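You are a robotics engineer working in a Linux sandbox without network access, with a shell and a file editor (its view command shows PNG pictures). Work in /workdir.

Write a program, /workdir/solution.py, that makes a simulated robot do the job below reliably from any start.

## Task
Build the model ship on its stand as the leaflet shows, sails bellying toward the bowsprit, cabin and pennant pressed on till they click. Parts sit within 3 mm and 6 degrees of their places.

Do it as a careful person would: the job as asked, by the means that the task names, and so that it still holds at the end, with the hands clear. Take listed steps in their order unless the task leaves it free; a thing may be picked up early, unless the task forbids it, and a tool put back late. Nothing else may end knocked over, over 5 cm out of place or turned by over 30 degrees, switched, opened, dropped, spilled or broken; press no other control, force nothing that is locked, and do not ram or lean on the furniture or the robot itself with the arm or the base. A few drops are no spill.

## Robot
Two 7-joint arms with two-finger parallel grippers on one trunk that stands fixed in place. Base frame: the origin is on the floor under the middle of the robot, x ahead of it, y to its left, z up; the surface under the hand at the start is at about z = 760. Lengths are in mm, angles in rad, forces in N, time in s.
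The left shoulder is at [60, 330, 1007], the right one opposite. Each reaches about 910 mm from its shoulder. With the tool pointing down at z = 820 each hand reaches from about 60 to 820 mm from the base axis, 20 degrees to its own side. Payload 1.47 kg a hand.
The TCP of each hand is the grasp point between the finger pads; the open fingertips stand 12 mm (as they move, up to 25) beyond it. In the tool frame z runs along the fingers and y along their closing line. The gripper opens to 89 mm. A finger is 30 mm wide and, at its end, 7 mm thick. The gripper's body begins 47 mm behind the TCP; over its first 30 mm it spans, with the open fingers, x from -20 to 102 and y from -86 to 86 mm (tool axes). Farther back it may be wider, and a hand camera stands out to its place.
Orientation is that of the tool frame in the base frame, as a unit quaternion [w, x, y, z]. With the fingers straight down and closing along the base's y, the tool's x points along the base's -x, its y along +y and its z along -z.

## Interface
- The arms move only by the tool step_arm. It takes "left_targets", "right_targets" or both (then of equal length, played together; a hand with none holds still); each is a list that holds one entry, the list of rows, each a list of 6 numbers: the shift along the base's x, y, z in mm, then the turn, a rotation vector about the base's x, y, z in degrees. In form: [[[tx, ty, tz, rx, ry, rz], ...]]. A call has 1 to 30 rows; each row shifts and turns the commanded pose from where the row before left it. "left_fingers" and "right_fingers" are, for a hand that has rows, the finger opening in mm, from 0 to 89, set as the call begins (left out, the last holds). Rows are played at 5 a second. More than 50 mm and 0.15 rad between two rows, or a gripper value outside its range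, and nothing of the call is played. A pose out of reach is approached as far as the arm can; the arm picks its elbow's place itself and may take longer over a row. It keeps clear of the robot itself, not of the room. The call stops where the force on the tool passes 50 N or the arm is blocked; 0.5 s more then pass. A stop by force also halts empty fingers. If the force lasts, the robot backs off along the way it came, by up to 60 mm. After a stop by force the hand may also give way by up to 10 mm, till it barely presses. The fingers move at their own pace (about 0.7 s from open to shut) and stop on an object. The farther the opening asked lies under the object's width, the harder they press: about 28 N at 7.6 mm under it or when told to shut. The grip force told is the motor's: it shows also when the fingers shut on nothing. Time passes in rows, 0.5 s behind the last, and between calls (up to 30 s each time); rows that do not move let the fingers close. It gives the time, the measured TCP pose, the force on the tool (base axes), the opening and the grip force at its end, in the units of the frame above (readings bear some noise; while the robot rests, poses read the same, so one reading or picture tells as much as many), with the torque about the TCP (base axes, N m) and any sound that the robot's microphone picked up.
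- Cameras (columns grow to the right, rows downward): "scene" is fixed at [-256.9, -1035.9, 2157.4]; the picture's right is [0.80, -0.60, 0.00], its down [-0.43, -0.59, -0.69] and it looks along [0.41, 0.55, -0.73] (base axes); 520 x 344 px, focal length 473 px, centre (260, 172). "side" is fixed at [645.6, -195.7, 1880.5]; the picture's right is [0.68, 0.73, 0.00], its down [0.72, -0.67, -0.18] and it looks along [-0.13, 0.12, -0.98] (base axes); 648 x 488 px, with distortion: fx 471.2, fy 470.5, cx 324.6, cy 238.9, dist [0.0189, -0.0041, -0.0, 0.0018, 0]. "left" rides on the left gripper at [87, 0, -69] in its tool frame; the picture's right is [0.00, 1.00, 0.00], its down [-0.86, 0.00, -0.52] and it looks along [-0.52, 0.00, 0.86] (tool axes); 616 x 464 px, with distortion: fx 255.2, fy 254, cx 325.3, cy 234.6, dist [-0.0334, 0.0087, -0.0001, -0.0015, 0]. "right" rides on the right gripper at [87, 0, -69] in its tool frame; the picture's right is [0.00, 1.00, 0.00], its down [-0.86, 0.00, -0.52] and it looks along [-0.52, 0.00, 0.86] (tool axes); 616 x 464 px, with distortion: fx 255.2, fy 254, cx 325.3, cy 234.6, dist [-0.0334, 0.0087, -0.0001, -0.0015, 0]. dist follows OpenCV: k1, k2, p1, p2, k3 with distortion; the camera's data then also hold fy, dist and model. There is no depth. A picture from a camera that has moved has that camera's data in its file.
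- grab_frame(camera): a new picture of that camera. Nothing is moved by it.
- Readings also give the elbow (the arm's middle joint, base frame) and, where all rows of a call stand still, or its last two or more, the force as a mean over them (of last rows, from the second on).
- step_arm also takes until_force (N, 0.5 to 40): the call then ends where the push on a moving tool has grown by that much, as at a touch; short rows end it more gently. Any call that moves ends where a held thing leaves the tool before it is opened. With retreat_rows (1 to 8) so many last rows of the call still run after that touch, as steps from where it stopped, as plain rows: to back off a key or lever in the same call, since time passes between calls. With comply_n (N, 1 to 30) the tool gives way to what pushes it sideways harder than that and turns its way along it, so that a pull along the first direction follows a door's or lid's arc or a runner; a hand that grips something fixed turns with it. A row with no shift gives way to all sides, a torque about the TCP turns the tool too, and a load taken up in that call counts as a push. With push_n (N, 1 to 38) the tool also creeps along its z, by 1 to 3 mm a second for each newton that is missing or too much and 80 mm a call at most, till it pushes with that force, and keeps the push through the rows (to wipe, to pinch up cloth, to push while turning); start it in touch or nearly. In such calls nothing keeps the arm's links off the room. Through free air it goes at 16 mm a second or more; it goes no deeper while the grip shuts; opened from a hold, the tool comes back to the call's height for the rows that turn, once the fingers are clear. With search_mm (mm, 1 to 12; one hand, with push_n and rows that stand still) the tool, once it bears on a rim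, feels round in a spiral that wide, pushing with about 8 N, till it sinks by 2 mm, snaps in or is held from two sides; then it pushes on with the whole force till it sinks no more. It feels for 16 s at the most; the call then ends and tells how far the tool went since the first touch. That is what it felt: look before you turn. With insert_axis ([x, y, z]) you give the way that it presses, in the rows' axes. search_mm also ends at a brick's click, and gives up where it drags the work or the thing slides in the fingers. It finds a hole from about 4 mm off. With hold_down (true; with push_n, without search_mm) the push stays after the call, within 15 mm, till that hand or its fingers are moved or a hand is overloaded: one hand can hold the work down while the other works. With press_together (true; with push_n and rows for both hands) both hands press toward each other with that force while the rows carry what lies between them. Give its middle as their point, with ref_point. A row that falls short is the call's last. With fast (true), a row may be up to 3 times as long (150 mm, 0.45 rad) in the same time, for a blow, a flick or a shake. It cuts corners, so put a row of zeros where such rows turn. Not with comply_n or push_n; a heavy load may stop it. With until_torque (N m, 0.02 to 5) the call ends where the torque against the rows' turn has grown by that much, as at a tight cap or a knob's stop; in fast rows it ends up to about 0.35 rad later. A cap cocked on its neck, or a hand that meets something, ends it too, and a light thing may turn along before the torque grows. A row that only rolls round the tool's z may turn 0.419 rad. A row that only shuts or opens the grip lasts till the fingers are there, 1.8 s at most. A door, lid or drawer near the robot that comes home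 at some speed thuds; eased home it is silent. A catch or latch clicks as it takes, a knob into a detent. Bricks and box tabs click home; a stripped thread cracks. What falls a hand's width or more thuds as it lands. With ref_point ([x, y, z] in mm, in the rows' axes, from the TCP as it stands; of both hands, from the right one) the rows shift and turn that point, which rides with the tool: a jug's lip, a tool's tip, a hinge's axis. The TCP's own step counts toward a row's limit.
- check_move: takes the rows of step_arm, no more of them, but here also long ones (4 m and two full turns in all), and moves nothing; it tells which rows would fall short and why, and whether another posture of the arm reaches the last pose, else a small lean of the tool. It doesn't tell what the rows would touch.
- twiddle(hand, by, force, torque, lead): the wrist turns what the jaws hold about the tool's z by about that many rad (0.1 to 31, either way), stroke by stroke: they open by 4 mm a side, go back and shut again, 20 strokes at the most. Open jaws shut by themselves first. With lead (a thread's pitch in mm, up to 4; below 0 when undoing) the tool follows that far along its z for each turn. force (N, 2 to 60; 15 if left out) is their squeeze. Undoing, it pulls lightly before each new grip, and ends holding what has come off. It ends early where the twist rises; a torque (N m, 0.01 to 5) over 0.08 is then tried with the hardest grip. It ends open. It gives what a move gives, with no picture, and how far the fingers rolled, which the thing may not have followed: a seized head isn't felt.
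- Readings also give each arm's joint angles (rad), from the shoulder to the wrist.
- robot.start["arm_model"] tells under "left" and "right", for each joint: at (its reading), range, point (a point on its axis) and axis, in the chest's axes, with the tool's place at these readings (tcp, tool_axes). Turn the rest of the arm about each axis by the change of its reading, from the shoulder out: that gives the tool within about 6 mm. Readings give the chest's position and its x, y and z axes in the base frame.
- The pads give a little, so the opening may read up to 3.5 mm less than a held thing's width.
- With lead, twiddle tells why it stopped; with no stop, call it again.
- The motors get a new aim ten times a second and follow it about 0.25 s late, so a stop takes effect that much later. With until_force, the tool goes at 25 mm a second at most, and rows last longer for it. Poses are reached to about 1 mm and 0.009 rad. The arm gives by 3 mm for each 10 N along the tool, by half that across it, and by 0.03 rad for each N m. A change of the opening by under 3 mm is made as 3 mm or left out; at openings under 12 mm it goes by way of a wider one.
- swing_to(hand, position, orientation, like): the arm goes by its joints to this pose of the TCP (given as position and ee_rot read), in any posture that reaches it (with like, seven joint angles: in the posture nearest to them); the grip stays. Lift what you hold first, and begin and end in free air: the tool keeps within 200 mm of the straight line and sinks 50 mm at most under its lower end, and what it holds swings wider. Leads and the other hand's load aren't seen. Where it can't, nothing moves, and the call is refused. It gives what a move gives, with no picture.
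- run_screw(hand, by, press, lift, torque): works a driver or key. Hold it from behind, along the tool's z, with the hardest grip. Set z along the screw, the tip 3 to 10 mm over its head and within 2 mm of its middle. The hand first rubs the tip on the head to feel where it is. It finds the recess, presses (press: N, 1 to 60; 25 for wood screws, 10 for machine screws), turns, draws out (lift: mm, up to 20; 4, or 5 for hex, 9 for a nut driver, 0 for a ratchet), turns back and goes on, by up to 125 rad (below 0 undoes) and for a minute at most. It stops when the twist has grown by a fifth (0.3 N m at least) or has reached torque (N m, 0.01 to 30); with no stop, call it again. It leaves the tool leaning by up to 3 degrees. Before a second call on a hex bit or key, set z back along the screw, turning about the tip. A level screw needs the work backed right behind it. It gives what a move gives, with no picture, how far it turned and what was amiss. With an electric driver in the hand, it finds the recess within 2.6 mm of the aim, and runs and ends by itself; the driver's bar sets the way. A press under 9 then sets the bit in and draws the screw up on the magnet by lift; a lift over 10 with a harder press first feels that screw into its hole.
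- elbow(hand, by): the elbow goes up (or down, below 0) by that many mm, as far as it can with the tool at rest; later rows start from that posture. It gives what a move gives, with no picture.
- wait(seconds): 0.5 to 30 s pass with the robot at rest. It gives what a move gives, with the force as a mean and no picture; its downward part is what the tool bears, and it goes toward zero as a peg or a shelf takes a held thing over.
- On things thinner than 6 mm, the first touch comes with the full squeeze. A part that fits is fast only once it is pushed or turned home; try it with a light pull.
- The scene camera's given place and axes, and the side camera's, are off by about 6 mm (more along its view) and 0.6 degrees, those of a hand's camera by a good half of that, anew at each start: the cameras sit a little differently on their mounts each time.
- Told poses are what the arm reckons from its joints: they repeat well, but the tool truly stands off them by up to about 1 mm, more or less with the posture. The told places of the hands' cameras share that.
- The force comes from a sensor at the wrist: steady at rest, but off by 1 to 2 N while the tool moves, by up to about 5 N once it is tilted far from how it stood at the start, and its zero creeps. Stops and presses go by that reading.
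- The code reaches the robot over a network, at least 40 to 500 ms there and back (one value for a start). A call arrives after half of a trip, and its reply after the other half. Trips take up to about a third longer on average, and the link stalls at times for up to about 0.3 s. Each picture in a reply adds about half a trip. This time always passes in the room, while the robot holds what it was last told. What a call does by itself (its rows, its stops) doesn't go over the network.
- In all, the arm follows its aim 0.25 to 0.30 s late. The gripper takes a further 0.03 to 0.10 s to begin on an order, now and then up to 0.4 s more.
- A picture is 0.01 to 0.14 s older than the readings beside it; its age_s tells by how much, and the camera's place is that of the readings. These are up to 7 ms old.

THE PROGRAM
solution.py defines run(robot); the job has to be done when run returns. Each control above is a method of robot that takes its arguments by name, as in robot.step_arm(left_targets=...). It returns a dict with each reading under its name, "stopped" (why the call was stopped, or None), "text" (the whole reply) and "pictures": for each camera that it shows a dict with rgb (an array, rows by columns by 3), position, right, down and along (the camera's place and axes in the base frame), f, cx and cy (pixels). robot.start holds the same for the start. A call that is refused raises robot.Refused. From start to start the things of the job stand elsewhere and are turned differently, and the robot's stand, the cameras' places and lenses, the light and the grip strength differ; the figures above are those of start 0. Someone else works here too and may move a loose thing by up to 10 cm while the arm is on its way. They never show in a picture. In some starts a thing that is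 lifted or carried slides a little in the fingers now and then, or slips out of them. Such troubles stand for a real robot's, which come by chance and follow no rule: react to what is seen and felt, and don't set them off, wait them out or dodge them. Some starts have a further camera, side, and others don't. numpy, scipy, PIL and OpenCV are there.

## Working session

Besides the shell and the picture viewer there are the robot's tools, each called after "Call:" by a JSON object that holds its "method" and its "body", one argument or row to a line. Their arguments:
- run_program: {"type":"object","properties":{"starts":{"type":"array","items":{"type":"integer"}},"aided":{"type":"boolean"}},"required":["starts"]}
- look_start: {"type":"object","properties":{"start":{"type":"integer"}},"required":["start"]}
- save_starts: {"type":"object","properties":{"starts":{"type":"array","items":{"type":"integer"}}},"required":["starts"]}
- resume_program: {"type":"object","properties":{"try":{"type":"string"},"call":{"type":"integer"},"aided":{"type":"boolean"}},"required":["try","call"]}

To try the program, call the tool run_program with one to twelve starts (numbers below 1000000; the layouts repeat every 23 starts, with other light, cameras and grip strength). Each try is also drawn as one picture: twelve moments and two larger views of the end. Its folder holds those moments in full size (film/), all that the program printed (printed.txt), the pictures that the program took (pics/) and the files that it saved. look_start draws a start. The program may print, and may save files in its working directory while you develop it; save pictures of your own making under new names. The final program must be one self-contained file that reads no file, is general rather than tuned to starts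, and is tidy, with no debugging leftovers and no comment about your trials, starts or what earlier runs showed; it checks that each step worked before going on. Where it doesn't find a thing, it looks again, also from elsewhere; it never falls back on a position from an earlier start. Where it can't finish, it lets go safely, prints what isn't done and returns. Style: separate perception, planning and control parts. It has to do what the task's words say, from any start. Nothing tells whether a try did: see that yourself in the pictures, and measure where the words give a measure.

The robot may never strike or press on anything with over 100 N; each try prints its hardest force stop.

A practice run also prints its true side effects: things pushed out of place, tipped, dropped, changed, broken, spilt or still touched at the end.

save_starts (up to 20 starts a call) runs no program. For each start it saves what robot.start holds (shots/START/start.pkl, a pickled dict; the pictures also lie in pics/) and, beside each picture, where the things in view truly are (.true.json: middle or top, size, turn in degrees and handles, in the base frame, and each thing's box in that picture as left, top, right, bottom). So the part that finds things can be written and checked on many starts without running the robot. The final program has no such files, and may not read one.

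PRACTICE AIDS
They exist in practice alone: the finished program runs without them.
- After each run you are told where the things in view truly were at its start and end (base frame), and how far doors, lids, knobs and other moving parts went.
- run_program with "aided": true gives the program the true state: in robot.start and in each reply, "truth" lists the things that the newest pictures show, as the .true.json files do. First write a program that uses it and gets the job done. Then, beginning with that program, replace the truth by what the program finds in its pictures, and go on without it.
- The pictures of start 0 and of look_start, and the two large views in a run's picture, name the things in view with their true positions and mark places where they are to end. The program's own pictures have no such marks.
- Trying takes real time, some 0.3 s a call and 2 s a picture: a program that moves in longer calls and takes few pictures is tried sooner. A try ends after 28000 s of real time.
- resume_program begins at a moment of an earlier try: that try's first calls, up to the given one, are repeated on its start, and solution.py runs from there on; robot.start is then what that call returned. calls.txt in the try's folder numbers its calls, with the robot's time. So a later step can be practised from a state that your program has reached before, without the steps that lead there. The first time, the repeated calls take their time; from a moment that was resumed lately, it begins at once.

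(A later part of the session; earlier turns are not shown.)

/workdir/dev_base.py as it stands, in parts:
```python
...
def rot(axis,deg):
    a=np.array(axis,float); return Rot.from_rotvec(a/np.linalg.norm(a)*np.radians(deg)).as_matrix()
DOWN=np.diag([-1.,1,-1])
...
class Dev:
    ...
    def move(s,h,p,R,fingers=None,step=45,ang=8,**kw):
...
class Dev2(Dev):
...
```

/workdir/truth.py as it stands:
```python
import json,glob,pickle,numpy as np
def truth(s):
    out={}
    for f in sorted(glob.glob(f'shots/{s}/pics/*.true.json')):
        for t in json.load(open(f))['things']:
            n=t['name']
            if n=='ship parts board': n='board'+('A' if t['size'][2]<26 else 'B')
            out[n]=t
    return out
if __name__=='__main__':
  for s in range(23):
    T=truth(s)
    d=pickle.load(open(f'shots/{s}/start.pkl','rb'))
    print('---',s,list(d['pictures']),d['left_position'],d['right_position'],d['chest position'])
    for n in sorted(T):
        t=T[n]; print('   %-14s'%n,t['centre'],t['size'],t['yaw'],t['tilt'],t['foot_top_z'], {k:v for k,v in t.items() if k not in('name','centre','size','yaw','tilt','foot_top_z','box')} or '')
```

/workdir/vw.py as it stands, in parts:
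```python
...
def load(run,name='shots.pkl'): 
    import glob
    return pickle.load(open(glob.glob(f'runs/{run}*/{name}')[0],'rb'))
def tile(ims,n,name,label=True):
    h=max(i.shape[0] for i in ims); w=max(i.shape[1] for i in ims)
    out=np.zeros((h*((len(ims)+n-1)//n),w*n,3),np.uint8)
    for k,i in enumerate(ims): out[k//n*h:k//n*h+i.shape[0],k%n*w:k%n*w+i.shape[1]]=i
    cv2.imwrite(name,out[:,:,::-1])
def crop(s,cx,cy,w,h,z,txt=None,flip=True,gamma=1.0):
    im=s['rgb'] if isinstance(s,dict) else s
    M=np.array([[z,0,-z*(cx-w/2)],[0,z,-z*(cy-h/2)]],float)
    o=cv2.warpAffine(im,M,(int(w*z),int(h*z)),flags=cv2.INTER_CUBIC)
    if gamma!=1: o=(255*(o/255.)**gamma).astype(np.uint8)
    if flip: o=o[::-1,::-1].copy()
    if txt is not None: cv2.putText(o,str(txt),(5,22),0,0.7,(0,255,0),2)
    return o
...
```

View /workdir/v/a.png

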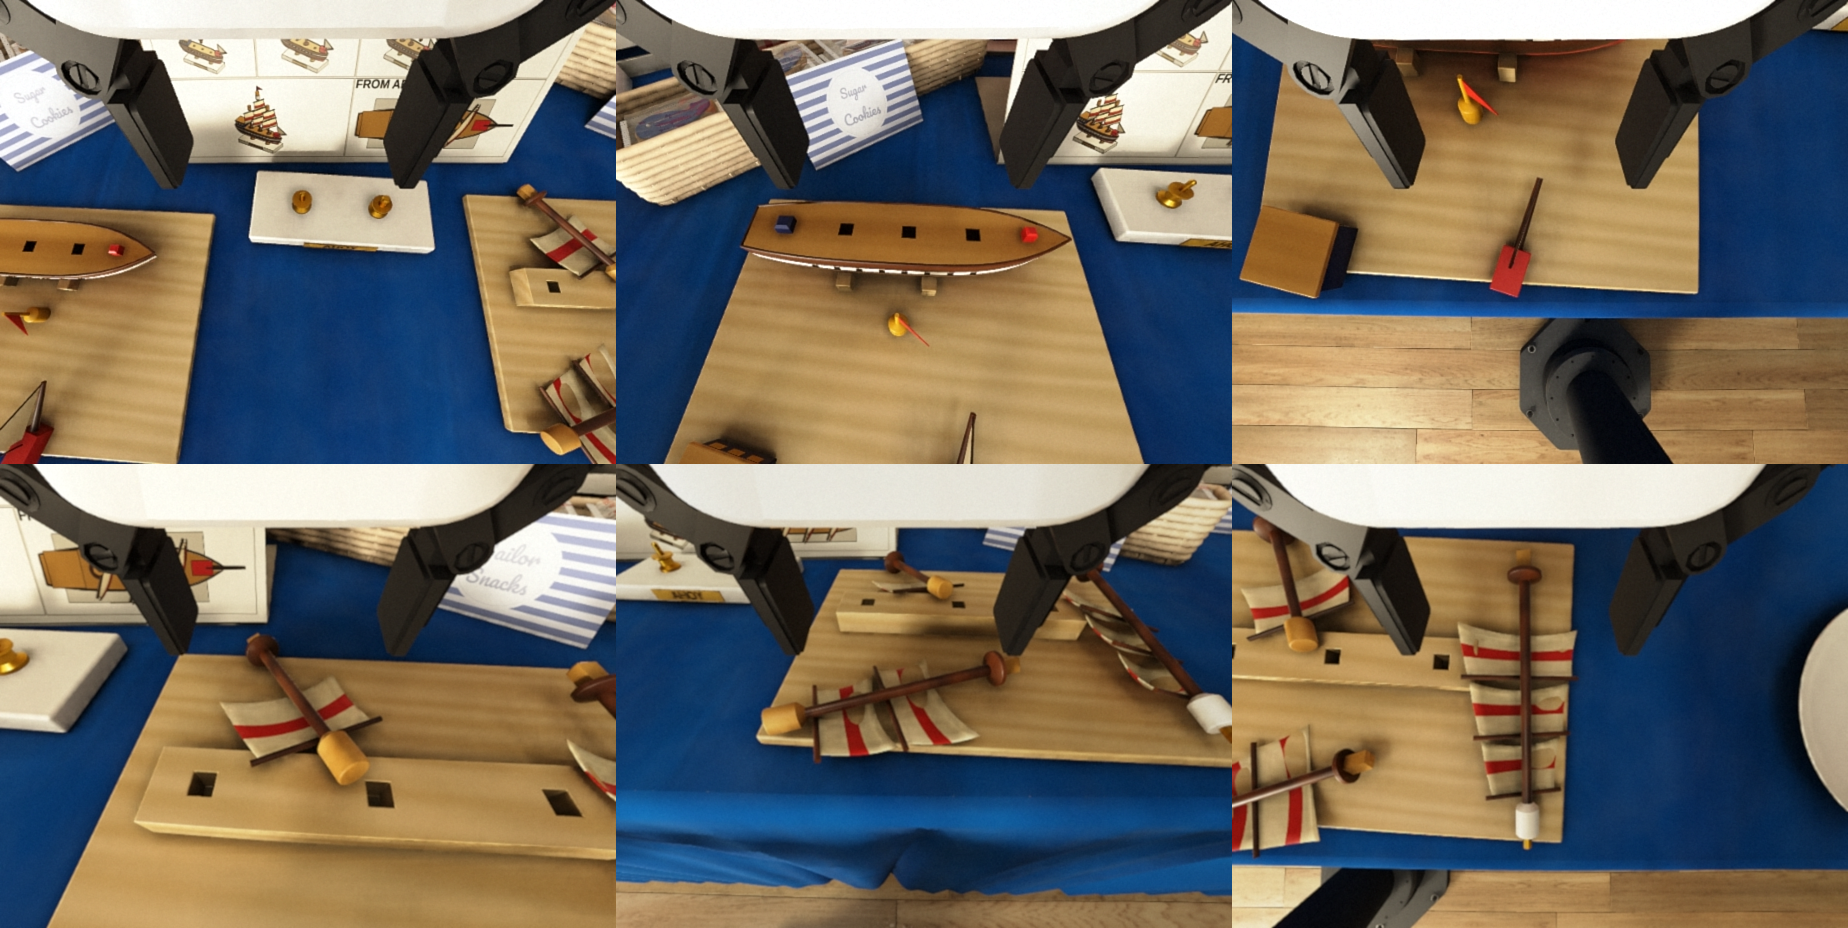

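View /workdir/v/leafall.png

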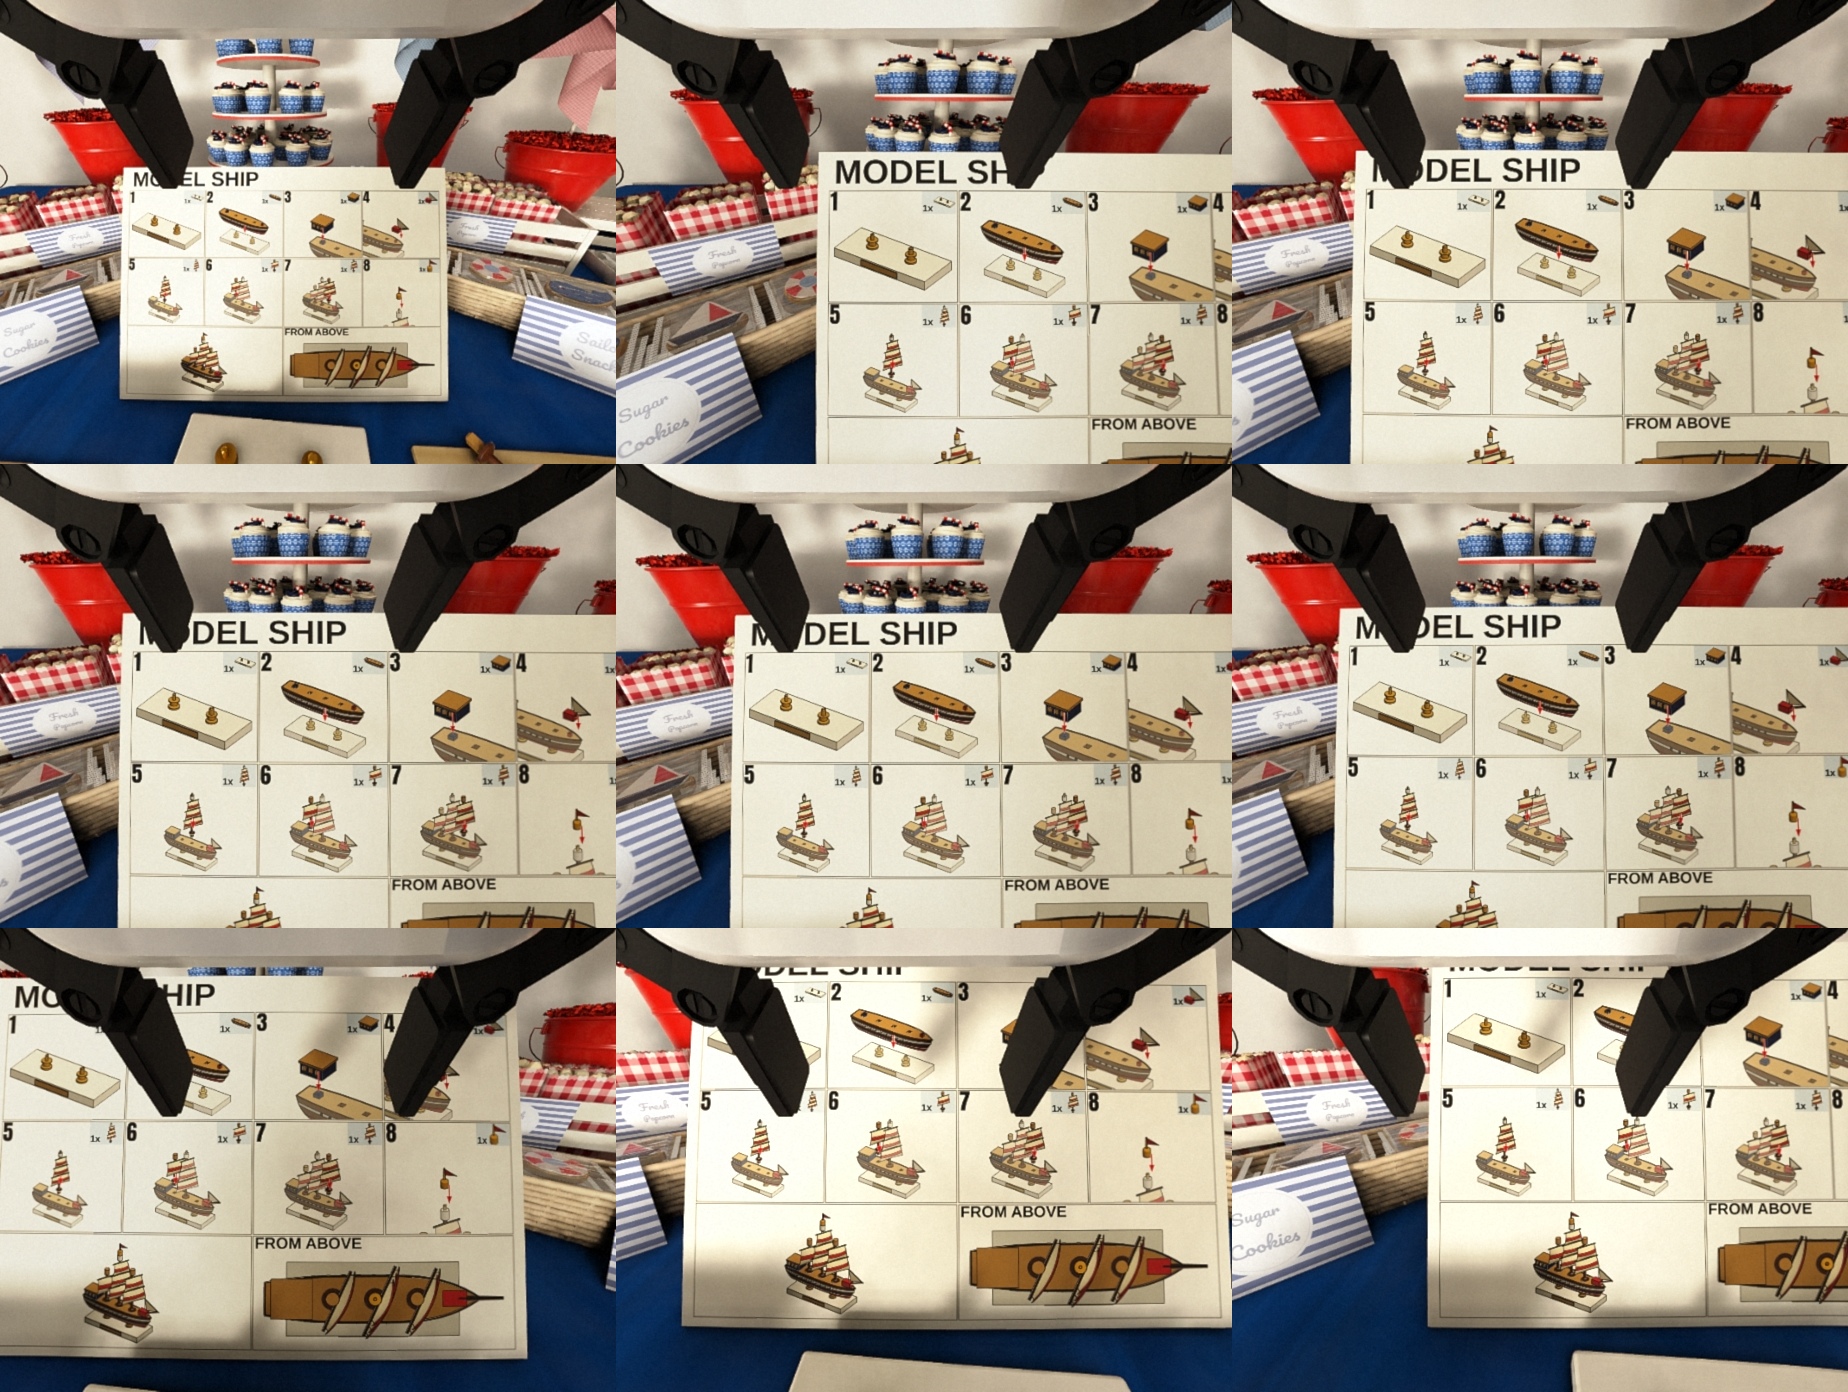

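```bash
cd /workdir && df -h . | tail -1 && ls runs/009_start0 && head -c 600 runs/009_start0/calls.txt && cat kin.py dev_base.py > solution.py && cat >> solution.py <<'EOF'

def run(robot):
    import io,contextlib
    d=Dev2(robot)
    T={}
    def note(tr):
        for t in tr or []:
            n=t['name']
            if n=='ship parts board': n='board'+('A' if t['size'][2]<26 else 'B')
            T[n]=t
    note(robot.start.get('truth'))
    def shot(h,tag):
        p=d.shot(h,tag); note(p['truth']); p['truth']=None; p['png']=cv2.imencode('.png',p.pop('rgb')[:,:,::-1])[1]
    log=io.StringIO()
    with contextlib.redirect_stdout(log):
        d.move('right',[420,-380,1040],DOWN)
        for x,y,z in((470,110,1020),(470,340,1020),(610,340,1000),(610,110,1000)):
            d.move('left',[x,y,z],DOWN); shot('left','survey')
        bx=T['boardA']['centre'][0]
        def close(h,n,z=900):
            c=np.array(T[n]['centre'],float); sg=1 if h=='left' else -1
            for k,(dy,yaw) in enumerate(((-40,20),(40,-20))):
                p=np.array([min(c[0]+10,bx+110,700),c[1]+dy,z+15*k]); R=rot(Z,yaw+sg*0)@DOWN
                if sg*p[1]<-60: p[1]=-60*sg
                d.move(h,p,R); shot(h,n)
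        for n in('ship hull','stern cabin','bowsprit','pennant cap'):
            if n in T: close('left',n)
        d.move('left',[470,380,1040],DOWN)
        for x,y,z in((470,-130,1020),(470,-420,1020),(610,-420,1000),(610,-130,1000)):
            d.move('right',[x,y,z],DOWN); shot('right','survey')
        for n in('ship stand','tall mast','middle mast','short mast'):
            if n in T: close('right',n,930)
    open('log.txt','w').write(log.getvalue())
    pickle.dump(dict(shots=d.shots,truth=T),open('data.pkl','wb'))
    print(len(d.shots),sorted(T))
EOF
python3 -c "
from truth import *
for s in range(23):
    T=truth(s); print(s,'A',T['boardA']['centre'][:2],T['boardA']['yaw'],'B',T['boardB']['centre'][:2],T['boardB']['yaw'],[ (n,T[n]['centre'],T[n]['yaw']) for n in T if 'leaf' in n],'stand',T['ship stand']['centre'][:2],T['ship stand']['yaw'])
print(sorted(T))"
```

```text
/dev/vda        252G  1.8G   80G   3% /
calls.txt
film
film.png
pics
printed.txt
shots.pkl
solution.py
1 6.5 s swing_to
2 7.7 s step_arm
3 9.6 s step_arm
4 9.6 s grab_frame
5 10.7 s step_arm
6 10.8 s grab_frame
7 12.7 s step_arm
8 13.9 s wait
9 14.0 s grab_frame
10 19.0 s swing_to
11 22.3 s swing_to
12 22.6 s grab_frame
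13 23.6 s swing_to
14 25.6 s swing_to
15 25.6 s grab_frame
16 26.5 s swing_to
17 28.2 s swing_to
18 28.3 s grab_frame
19 29.3 s swing_to
20 31.8 s swing_to
21 31.8 s grab_frame
22 32.7 s swing_to
23 37.4 s swing_to
24 37.5 s grab_frame
25 40.2 s swing_to
26 41.5 s step_arm
27 43.8 s step_arm
28 43.9 s grab_frame
29 46.1 s step_arm
30 47.7 s step_arm
31 47.8 s grab_frame
32 49.4 0 A [549.0, 246.0] -93.0 B [558.0, -363.0] -93.0 [] stand [663.0, -61.0] -94.0
1 A [665.0, 205.0] -90.0 B [652.0, -442.0] -96.0 [] stand [651.0, -104.0] 20.0
2 A [541.0, 192.0] -92.0 B [557.0, -410.0] -89.0 [] stand [589.0, -158.0] 176.0
3 A [465.0, 355.0] -90.0 B [463.0, -297.0] -88.0 [] stand [503.0, 79.0] 27.0
4 A [659.0, 290.0] -89.0 B [665.0, -305.0] -90.0 [] stand [647.0, 5.0] 80.0
5 A [651.0, 196.0] -94.0 B [664.0, -412.0] -88.0 [] stand [693.0, -91.0] 30.0
6 A [599.0, 184.0] -95.0 B [619.0, -424.0] -96.0 [] stand [634.0, -98.0] -19.0
7 A [565.0, 205.0] -90.0 B [555.0, -450.0] -93.0 [] stand [561.0, -98.0] -79.0
Traceback (most recent call last):
  File "<string>", line 4, in <module>
    T=truth(s); print(s,'A',T['boardA']['centre'][:2],T['boardA']['yaw'],'B',T['boardB']['centre'][:2],T['boardB']['yaw'],[ (n,T[n]['centre'],T[n]['yaw']) for n in T if 'leaf' in n],'stand',T['ship stand']['centre'][:2],T['ship stand']['yaw'])
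                                                                             ~^^^^^^^^^^
KeyError: 'boardB'
```

Call:
{"method": "run_program", "body": {
  "starts": [1,2,4,6,7,11,13,16,17,20],
  "aided": true
}}

```text
start 1: the program ran to its end; ended at 62 s after 50 calls; force stops 0; side effects: none; picture: runs/010_start1/film.png
truly, at the start (base frame, mm): ship stand middle [651.0, -104.0, 784.0], turned 20.0 degrees; ship hull middle [725.0, 210.0, 796.0], turned -90.0 degrees; short mast middle [596.0, -410.0, 778.0], turned -53.0 degrees; tall mast middle [566.0, -310.0, 779.0], turned -86.0 degrees; middle mast middle [722.0, -436.0, 779.0], turned -15.0 degrees; bowsprit middle [641.0, 91.0, 799.0], turned -32.0 degrees; stern cabin middle [546.0, 134.0, 782.0], turned 103.0 degrees; pennant cap middle [787.0, 32.0, 780.0], turned -119.0 degrees; ship parts board middle [652.0, -442.0, 774.0], turned -96.0 degrees; ship parts board middle [665.0, 205.0, 771.0], turned -90.0 degrees
truly, at the end (base frame, mm): ship stand middle [651.0, -104.0, 784.0], turned 20.0 degrees; ship hull middle [725.0, 210.0, 796.0], turned -90.0 degrees; short mast middle [596.0, -410.0, 778.0], turned -53.0 degrees; tall mast middle [566.0, -310.0, 779.0], turned -86.0 degrees; middle mast middle [722.0, -436.0, 779.0], turned -15.0 degrees; bowsprit middle [641.0, 91.0, 799.0], turned -32.0 degrees; stern cabin middle [546.0, 134.0, 782.0], turned 103.0 degrees; pennant cap middle [787.0, 32.0, 780.0], turned -119.0 degrees; ship parts board middle [652.0, -442.0, 774.0], turned -96.0 degrees; striped menu card middle [877.0, -554.0, 799.0], turned -121.0 degrees; ship parts board middle [665.0, 205.0, 771.0], turned -90.0 degrees; side plate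 middle [630.0, 640.0, 770.0], turned -90.0 degrees; leaflet middle [930.0, -120.0, 893.0], turned -90.0 degrees; wrapped whale biscuit middle [954.0, -585.0, 831.0], turned -119.0 degrees; wrapped whale biscuit middle [954.0, -585.0, 813.0], turned -119.0 degrees; wrapped lifebuoy biscuit middle [956.0, -588.0, 795.0], turned -123.0 degrees
24 ['boardA', 'boardB', 'bowsprit', 'leaflet', 'long woven basket', 'middle mast', 'pennant cap', 'ship hull', 'ship stand', 'short mast', 'side plate', 'stern cabin', 'striped menu card', 'tall mast', 'wrapped lifebuoy biscuit', 'wrapped sailboat biscuit', 'wrapped whale biscuit']

start 2: the program ran to its end; ended at 69 s after 50 calls; force stops 0; side effects: none; picture: runs/010_start2/film.png
truly, at the start (base frame, mm): ship stand middle [589.0, -158.0, 784.0], turned 176.0 degrees; ship hull middle [601.0, 195.0, 796.0], turned -92.0 degrees; short mast middle [450.0, -340.0, 780.0], turned -79.0 degrees; tall mast middle [452.0, -482.0, 778.0], turned 35.0 degrees; middle mast middle [526.0, -383.0, 786.0], turned -121.0 degrees; bowsprit middle [449.0, 55.0, 799.0], turned 116.0 degrees; stern cabin middle [474.0, 331.0, 782.0], turned 91.0 degrees; pennant cap middle [462.0, 125.0, 789.0], turned 124.0 degrees; ship parts board middle [541.0, 192.0, 771.0], turned -92.0 degrees; ship parts board middle [557.0, -410.0, 774.0], turned -89.0 degrees
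truly, at the end (base frame, mm): ship stand middle [589.0, -158.0, 784.0], turned 176.0 degrees; ship hull middle [601.0, 195.0, 796.0], turned -92.0 degrees; short mast middle [450.0, -340.0, 780.0], turned -79.0 degrees; tall mast middle [452.0, -482.0, 778.0], turned 35.0 degrees; middle mast middle [526.0, -383.0, 786.0], turned -121.0 degrees; bowsprit middle [449.0, 55.0, 799.0], turned 116.0 degrees; stern cabin middle [474.0, 331.0, 782.0], turned 91.0 degrees; pennant cap middle [462.0, 125.0, 789.0], turned 124.0 degrees; ship parts board middle [557.0, -410.0, 774.0], turned -89.0 degrees; ship parts board middle [541.0, 192.0, 771.0], turned -92.0 degrees; wrapped whale biscuit middle [747.0, 447.0, 813.0], turned -54.0 degrees; wrapped whale biscuit middle [750.0, 447.0, 795.0], turned -56.0 degrees; side plate middle [530.0, 640.0, 770.0], turned -90.0 degrees; wrapped lifebuoy biscuit middle [750.0, 448.0, 777.0], turned -57.0 degrees; wrapped whale biscuit middle [819.0, 351.0, 831.0], turned -53.0 degrees; wrapped lifebuoy biscuit middle [816.0, 350.0, 813.0], turned -55.0 degrees
24 ['boardA', 'boardB', 'bowsprit', 'leaflet', 'long woven basket', 'middle mast', 'pennant cap', 'ship hull', 'ship stand', 'short mast', 'side plate', 'stern cabin', 'striped menu card', 'tall mast', 'wrapped lifebuoy biscuit', 'wrapped sailboat biscuit', 'wrapped whale biscuit']

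start 4: the program ran to its end; ended at 60 s after 50 calls; force stops 0; side effects: none; picture: runs/010_start4/film.png
truly, at the start (base frame, mm): ship stand middle [647.0, 5.0, 784.0], turned 80.0 degrees; ship hull middle [719.0, 296.0, 796.0], turned -89.0 degrees; short mast middle [527.0, -237.0, 772.0], turned -139.0 degrees; tall mast middle [729.0, -381.0, 782.0], turned 35.0 degrees; middle mast middle [759.0, -199.0, 782.0], turned 85.0 degrees; bowsprit middle [600.0, 174.0, 799.0], turned 120.0 degrees; stern cabin middle [649.0, 275.0, 782.0], turned 172.0 degrees; pennant cap middle [620.0, 470.0, 765.0], turned 171.0 degrees; ship parts board middle [659.0, 290.0, 771.0], turned -89.0 degrees; ship parts board middle [665.0, -305.0, 774.0], turned -90.0 degrees
truly, at the end (base frame, mm): ship stand middle [647.0, 5.0, 784.0], turned 80.0 degrees; ship hull middle [719.0, 296.0, 796.0], turned -89.0 degrees; short mast middle [527.0, -237.0, 772.0], turned -139.0 degrees; tall mast middle [729.0, -381.0, 782.0], turned 35.0 degrees; middle mast middle [759.0, -199.0, 782.0], turned 85.0 degrees; bowsprit middle [600.0, 174.0, 799.0], turned 120.0 degrees; stern cabin middle [649.0, 275.0, 782.0], turned 172.0 degrees; pennant cap middle [620.0, 470.0, 765.0], turned 171.0 degrees; ship parts board middle [665.0, -305.0, 774.0], turned -90.0 degrees; ship parts board middle [659.0, 290.0, 771.0], turned -89.0 degrees; leaflet middle [930.0, -20.0, 893.0], turned -90.0 degrees
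24 ['boardA', 'boardB', 'bowsprit', 'leaflet', 'long woven basket', 'middle mast', 'pennant cap', 'ship hull', 'ship stand', 'short mast', 'side plate', 'stern cabin', 'striped menu card', 'tall mast', 'wrapped lifebuoy biscuit', 'wrapped sailboat biscuit', 'wrapped whale biscuit']

start 6: the program ran to its end; ended at 61 s after 50 calls; force stops 0; side effects: none; picture: runs/010_start6/film.png
truly, at the start (base frame, mm): ship stand middle [634.0, -98.0, 784.0], turned -19.0 degrees; ship hull middle [659.0, 184.0, 796.0], turned -95.0 degrees; short mast middle [461.0, -309.0, 776.0], turned -8.0 degrees; tall mast middle [703.0, -405.0, 780.0], turned 25.0 degrees; middle mast middle [498.0, -281.0, 774.0], turned 27.0 degrees; bowsprit middle [553.0, 55.0, 799.0], turned 166.0 degrees; stern cabin middle [488.0, 283.0, 782.0], turned 123.0 degrees; pennant cap middle [564.0, 306.0, 789.0], turned 35.0 degrees; ship parts board middle [599.0, 184.0, 771.0], turned -95.0 degrees; ship parts board middle [619.0, -424.0, 774.0], turned -96.0 degrees
truly, at the end (base frame, mm): ship stand middle [634.0, -98.0, 784.0], turned -19.0 degrees; ship hull middle [659.0, 184.0, 796.0], turned -95.0 degrees; short mast middle [461.0, -309.0, 776.0], turned -8.0 degrees; tall mast middle [703.0, -405.0, 780.0], turned 25.0 degrees; middle mast middle [498.0, -281.0, 774.0], turned 27.0 degrees; bowsprit middle [553.0, 55.0, 799.0], turned 166.0 degrees; stern cabin middle [488.0, 283.0, 782.0], turned 123.0 degrees; pennant cap middle [564.0, 306.0, 789.0], turned 35.0 degrees; ship parts board middle [619.0, -424.0, 774.0], turned -96.0 degrees; ship parts board middle [599.0, 184.0, 771.0], turned -95.0 degrees; side plate middle [580.0, 640.0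, 770.0], turned -90.0 degrees; wrapped whale biscuit middle [797.0, 447.0, 813.0], turned -54.0 degrees; wrapped whale biscuit middle [800.0, 447.0, 795.0], turned -56.0 degrees; wrapped lifebuoy biscuit middle [800.0, 448.0, 777.0], turned -57.0 degrees; leaflet middle [880.0, -120.0, 893.0], turned -90.0 degrees
24 ['boardA', 'boardB', 'bowsprit', 'leaflet', 'long woven basket', 'marshmallow pop', 'middle mast', 'pennant cap', 'ship hull', 'ship stand', 'short mast', 'side plate', 'stern cabin', 'striped menu card', 'tall mast', 'wrapped lifebuoy biscuit', 'wrapped sailboat biscuit', 'wrapped whale biscuit']

start 7: the program ran to its end; ended at 73 s after 50 calls; force stops 0; side effects: none; picture: runs/010_start7/film.png
truly, at the start (base frame, mm): ship stand middle [561.0, -98.0, 784.0], turned -79.0 degrees; ship hull middle [625.0, 210.0, 796.0], turned -90.0 degrees; short mast middle [493.0, -454.0, 779.0], turned 143.0 degrees; tall mast middle [459.0, -336.0, 777.0], turned 58.0 degrees; middle mast middle [563.0, -664.0, 771.0], turned 23.0 degrees; bowsprit middle [456.0, 95.0, 799.0], turned 67.0 degrees; stern cabin middle [486.0, 372.0, 779.0], turned 160.0 degrees; pennant cap middle [529.0, 201.0, 789.0], turned 76.0 degrees; ship parts board middle [555.0, -450.0, 774.0], turned -93.0 degrees; ship parts board middle [565.0, 205.0, 771.0], turned -90.0 degrees; striped menu card middle [777.0, -554.0, 799.0], turned -121.0 degrees
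truly, at the end (base frame, mm): ship stand middle [561.0, -98.0, 784.0], turned -79.0 degrees; ship hull middle [625.0, 210.0, 796.0], turned -90.0 degrees; short mast middle [493.0, -454.0, 779.0], turned 143.0 degrees; tall mast middle [459.0, -336.0, 777.0], turned 58.0 degrees; middle mast middle [563.0, -664.0, 771.0], turned 23.0 degrees; bowsprit middle [456.0, 95.0, 799.0], turned 67.0 degrees; stern cabin middle [486.0, 372.0, 779.0], turned 160.0 degrees; pennant cap middle [529.0, 201.0, 789.0], turned 76.0 degrees; ship parts board middle [555.0, -450.0, 774.0], turned -93.0 degrees; ship parts board middle [565.0, 205.0, 771.0], turned -90.0 degrees; striped menu card middle [777.0, -554.0, 799.0], turned -121.0 degrees; wrapped whale biscuit middle [747.0, 447.0, 813.0], turned -54.0 degrees; wrapped whale biscuit middle [750.0, 447.0, 795.0], turned -56.0 degrees; side plate middle [530.0, 640.0, 770.0], turned -90.0 degrees; wrapped lifebuoy biscuit middle [750.0, 448.0, 777.0], turned -57.0 degrees; wrapped whale biscuit middle [854.0, -585.0, 831.0], turned -119.0 degrees
24 ['boardA', 'boardB', 'bowsprit', 'leaflet', 'long woven basket', 'middle mast', 'pennant cap', 'ship hull', 'ship stand', 'short mast', 'side plate', 'stern cabin', 'striped menu card', 'tall mast', 'wrapped lifebuoy biscuit', 'wrapped sailboat biscuit', 'wrapped whale biscuit']

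start 11: the program ran to its end; ended at 57 s after 50 calls; force stops 0; side effects: none; picture: runs/010_start11/film.png
truly, at the start (base frame, mm): ship stand middle [682.0, -177.0, 784.0], turned -178.0 degrees; ship hull middle [725.0, 160.0, 796.0], turned -90.0 degrees; short mast middle [804.0, -333.0, 789.0], turned 53.0 degrees; tall mast middle [566.0, -428.0, 779.0], turned -93.0 degrees; middle mast middle [610.0, -348.0, 779.0], turned 16.0 degrees; bowsprit middle [639.0, 142.0, 799.0], turned -19.0 degrees; stern cabin middle [535.0, 301.0, 780.0], turned -35.0 degrees; pennant cap middle [682.0, 337.0, 765.0], turned 163.0 degrees; ship parts board middle [665.0, -455.0, 774.0], turned -90.0 degrees
truly, at the end (base frame, mm): ship stand middle [682.0, -177.0, 784.0], turned -178.0 degrees; ship hull middle [725.0, 160.0, 796.0], turned -90.0 degrees; short mast middle [804.0, -333.0, 789.0], turned 53.0 degrees; tall mast middle [566.0, -428.0, 779.0], turned -93.0 degrees; middle mast middle [610.0, -348.0, 779.0], turned 16.0 degrees; bowsprit middle [639.0, 142.0, 799.0], turned -19.0 degrees; stern cabin middle [535.0, 301.0, 780.0], turned -35.0 degrees; pennant cap middle [682.0, 337.0, 765.0], turned 163.0 degrees; ship parts board middle [665.0, -455.0, 774.0], turned -90.0 degrees; leaflet middle [930.0, -170.0, 893.0], turned -90.0 degrees; side plate middle [630.0, 590.0, 770.0], turned -90.0 degrees; striped menu card middle [877.0, -604.0, 799.0], turned -121.0 degrees; ship parts board middle [665.0, 155.0, 771.0], turned -90.0 degrees; wrapped lifebuoy biscuit middle [1017.0, -537.0, 831.0], turned -122.0 degrees; wrapped sailboat biscuit middle [1077.0, -435.0, 831.0], turned -123.0 degrees; wrapped sailboat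 biscuit middle [1016.0, -537.0, 813.0], turned -120.0 degrees
24 ['boardA', 'boardB', 'bowsprit', 'leaflet', 'long woven basket', 'marshmallow pop', 'middle mast', 'pennant cap', 'ship hull', 'ship stand', 'short mast', 'side plate', 'stern cabin', 'striped menu card', 'tall mast', 'wrapped lifebuoy biscuit', 'wrapped sailboat biscuit', 'wrapped whale biscuit']

start 13: the program ran to its end; ended at 64 s after 50 calls; force stops 0; side effects: none; picture: runs/010_start13/film.png
truly, at the start (base frame, mm): ship stand middle [659.0, 14.0, 784.0], turned -173.0 degrees; ship hull middle [675.0, 360.0, 796.0], turned -90.0 degrees; short mast middle [545.0, -114.0, 779.0], turned -138.0 degrees; tall mast middle [689.0, -7.0, 798.0], turned 89.0 degrees; middle mast middle [713.0, -262.0, 778.0], turned 126.0 degrees; bowsprit middle [488.0, 455.0, 799.0], turned 123.0 degrees; stern cabin middle [565.0, 501.0, 782.0], turned 113.0 degrees; pennant cap middle [578.0, 306.0, 789.0], turned 65.0 degrees; ship parts board middle [605.0, -248.0, 774.0], turned -93.0 degrees; ship parts board middle [615.0, 355.0, 771.0], turned -90.0 degrees
truly, at the end (base frame, mm): ship stand middle [659.0, 14.0, 784.0], turned -173.0 degrees; ship hull middle [675.0, 360.0, 796.0], turned -90.0 degrees; short mast middle [545.0, -114.0, 779.0], turned -138.0 degrees; tall mast middle [689.0, -7.0, 798.0], turned 89.0 degrees; middle mast middle [713.0, -262.0, 778.0], turned 126.0 degrees; bowsprit middle [488.0, 455.0, 799.0], turned 123.0 degrees; stern cabin middle [565.0, 501.0, 782.0], turned 113.0 degrees; pennant cap middle [578.0, 306.0, 789.0], turned 65.0 degrees; ship parts board middle [605.0, -248.0, 774.0], turned -93.0 degrees; ship parts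 board middle [615.0, 355.0, 771.0], turned -90.0 degrees; leaflet middle [880.0, 30.0, 893.0], turned -90.0 degrees; striped menu card middle [844.0, 406.0, 802.0], turned -55.0 degrees
24 ['boardA', 'boardB', 'bowsprit', 'leaflet', 'long woven basket', 'marshmallow pop', 'middle mast', 'pennant cap', 'ship hull', 'ship stand', 'short mast', 'side plate', 'stern cabin', 'striped menu card', 'tall mast', 'wrapped lifebuoy biscuit', 'wrapped sailboat biscuit', 'wrapped whale biscuit']

start 16: the program ran to its end; ended at 56 s after 50 calls; force stops 0; side effects: none; picture: runs/010_start16/film.png
truly, at the start (base frame, mm): ship stand middle [577.0, 34.0, 784.0], turned -151.0 degrees; ship hull middle [625.0, 360.0, 796.0], turned -90.0 degrees; short mast middle [509.0, -204.0, 779.0], turned 121.0 degrees; tall mast middle [701.0, -357.0, 775.0], turned 122.0 degrees; middle mast middle [482.0, -338.0, 779.0], turned 172.0 degrees; bowsprit middle [461.0, 283.0, 799.0], turned 57.0 degrees; stern cabin middle [472.0, 520.0, 780.0], turned -123.0 degrees; pennant cap middle [417.0, 349.0, 777.0], turned -88.0 degrees; ship parts board middle [566.0, -241.0, 774.0], turned -91.0 degrees; ship parts board middle [565.0, 355.0, 771.0], turned -90.0 degrees
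truly, at the end (base frame, mm): ship stand middle [577.0, 34.0, 784.0], turned -151.0 degrees; ship hull middle [625.0, 360.0, 796.0], turned -90.0 degrees; short mast middle [509.0, -204.0, 779.0], turned 121.0 degrees; tall mast middle [701.0, -357.0, 775.0], turned 122.0 degrees; middle mast middle [482.0, -338.0, 779.0], turned 172.0 degrees; bowsprit middle [461.0, 283.0, 799.0], turned 57.0 degrees; stern cabin middle [472.0, 520.0, 780.0], turned -123.0 degrees; pennant cap middle [417.0, 349.0, 777.0], turned -88.0 degrees; ship parts board middle [566.0, -241.0, 774.0], turned -91.0 degrees; ship parts board middle [565.0, 355.0, 771.0], turned -90.0 degrees; leaflet middle [830.0, 30.0, 893.0], turned -90.0 degrees; striped menu card middle [777.0, -404.0, 799.0], turned -121.0 degrees; striped menu card middle [794.0, 406.0, 802.0], turned -55.0 degrees; wrapped whale biscuit middle [748.0, 597.0, 813.0], turned -54.0 degrees; wrapped whale biscuit middle [819.0, 501.0, 831.0], turned -53.0 degrees; wrapped whale biscuit middle [750.0, 597.0, 795.0], turned -56.0 degrees
24 ['boardA', 'boardB', 'bowsprit', 'leaflet', 'long woven basket', 'marshmallow pop', 'middle mast', 'pennant cap', 'ship hull', 'ship stand', 'short mast', 'side plate', 'stern cabin', 'striped menu card', 'tall mast', 'wrapped lifebuoy biscuit', 'wrapped sailboat biscuit', 'wrapped whale biscuit']

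start 17: the program ran to its end; ended at 57 s after 50 calls; force stops 0; side effects: none; picture: runs/010_start17/film.png
truly, at the start (base frame, mm): ship stand middle [620.0, -110.0, 784.0], turned 125.0 degrees; ship hull middle [665.0, 210.0, 796.0], turned -92.0 degrees; short mast middle [515.0, -261.0, 779.0], turned -120.0 degrees; tall mast middle [625.0, -568.0, 777.0], turned -173.0 degrees; middle mast middle [487.0, -368.0, 772.0], turned 60.0 degrees; bowsprit middle [539.0, 220.0, 799.0], turned -89.0 degrees; stern cabin middle [520.0, 114.0, 782.0], turned 29.0 degrees; pennant cap middle [639.0, 17.0, 765.0], turned -1.0 degrees; ship parts board middle [605.0, 207.0, 771.0], turned -92.0 degrees; ship parts board middle [615.0, -405.0, 774.0], turned -90.0 degrees
truly, at the end (base frame, mm): ship stand middle [620.0, -110.0, 784.0], turned 125.0 degrees; ship hull middle [665.0, 210.0, 796.0], turned -92.0 degrees; short mast middle [515.0, -261.0, 779.0], turned -120.0 degrees; tall mast middle [625.0, -568.0, 777.0], turned -173.0 degrees; middle mast middle [487.0, -368.0, 772.0], turned 60.0 degrees; stern cabin middle [520.0, 114.0, 782.0], turned 29.0 degrees; pennant cap middle [639.0, 17.0, 765.0], turned -1.0 degrees; ship parts board middle [615.0, -405.0, 774.0], turned -90.0 degrees; ship parts board middle [605.0, 207.0, 771.0], turned -92.0 degrees; leaflet middle [880.0, -120.0, 893.0], turned -90.0 degrees; side plate middle [580.0, 640.0, 770.0], turned -90.0 degrees; wrapped whale biscuit middle [797.0, 447.0, 813.0], turned -54.0 degrees; wrapped whale biscuit middle [800.0, 447.0, 795.0], turned -56.0 degrees; wrapped lifebuoy biscuit middle [800.0, 448.0, 777.0], turned -57.0 degrees
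24 ['boardA', 'boardB', 'bowsprit', 'leaflet', 'long woven basket', 'marshmallow pop', 'middle mast', 'pennant cap', 'ship hull', 'ship stand', 'short mast', 'side plate', 'stern cabin', 'striped menu card', 'tall mast', 'wrapped lifebuoy biscuit', 'wrapped sailboat biscuit', 'wrapped whale biscuit']

start 20: the program ran to its end; ended at 62 s after 50 calls; force stops 0; side effects: none; picture: runs/010_start20/film.png
truly, at the start (base frame, mm): ship stand middle [650.0, -52.0, 784.0], turned 146.0 degrees; ship hull middle [711.0, 219.0, 796.0], turned -89.0 degrees; short mast middle [519.0, -218.0, 770.0], turned -6.0 degrees; tall mast middle [780.0, -531.0, 771.0], turned -4.0 degrees; middle mast middle [566.0, -456.0, 779.0], turned 32.0 degrees; bowsprit middle [549.0, 147.0, 799.0], turned 21.0 degrees; stern cabin middle [579.0, 230.0, 782.0], turned 93.0 degrees; pennant cap middle [637.0, 175.0, 789.0], turned -123.0 degrees; ship parts board middle [655.0, -364.0, 774.0], turned -94.0 degrees; ship parts board middle [651.0, 214.0, 771.0], turned -89.0 degrees
truly, at the end (base frame, mm): ship stand middle [650.0, -52.0, 784.0], turned 146.0 degrees; ship hull middle [711.0, 219.0, 796.0], turned -89.0 degrees; short mast middle [519.0, -218.0, 770.0], turned -6.0 degrees; tall mast middle [780.0, -531.0, 771.0], turned -4.0 degrees; middle mast middle [566.0, -456.0, 779.0], turned 32.0 degrees; bowsprit middle [549.0, 147.0, 799.0], turned 21.0 degrees; stern cabin middle [579.0, 230.0, 782.0], turned 93.0 degrees; pennant cap middle [637.0, 175.0, 789.0], turned -123.0 degrees; ship parts board middle [655.0, -364.0, 774.0], turned -94.0 degrees; ship parts board middle [651.0, 214.0, 771.0], turned -89.0 degrees; leaflet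 middle [930.0, -70.0, 893.0], turned -90.0 degrees; side plate middle [630.0, 690.0, 770.0], turned -90.0 degrees
24 ['boardA', 'boardB', 'bowsprit', 'leaflet', 'long woven basket', 'middle mast', 'pennant cap', 'ship hull', 'ship stand', 'short mast', 'side plate', 'stern cabin', 'striped menu card', 'tall mast', 'wrapped lifebuoy biscuit', 'wrapped sailboat biscuit', 'wrapped whale biscuit']
```

```bash
cd /workdir
cat > data.py <<'EOF'
import pickle,cv2,numpy as np,glob
STARTS=[1,2,4,6,7,11,13,16,17,20]
def data(s,run='010'):
    d=pickle.load(open(f'runs/{run}_start{s}/data.pkl','rb'))
    for p in d['shots']: p['rgb']=cv2.imdecode(p['png'],1)[:,:,::-1].copy()
    return d['shots'],d['truth']
EOF
python3 -c "
from data import *; from vw import *
ims=[]
for s in STARTS[:9]:
    S,T=data(s); ims.append(crop(S[14 if s%2 else 13],308,232,616,464,1.0,txt=s))
tile(ims,3,'v/a.png')
"
```

```text
(no output)
```

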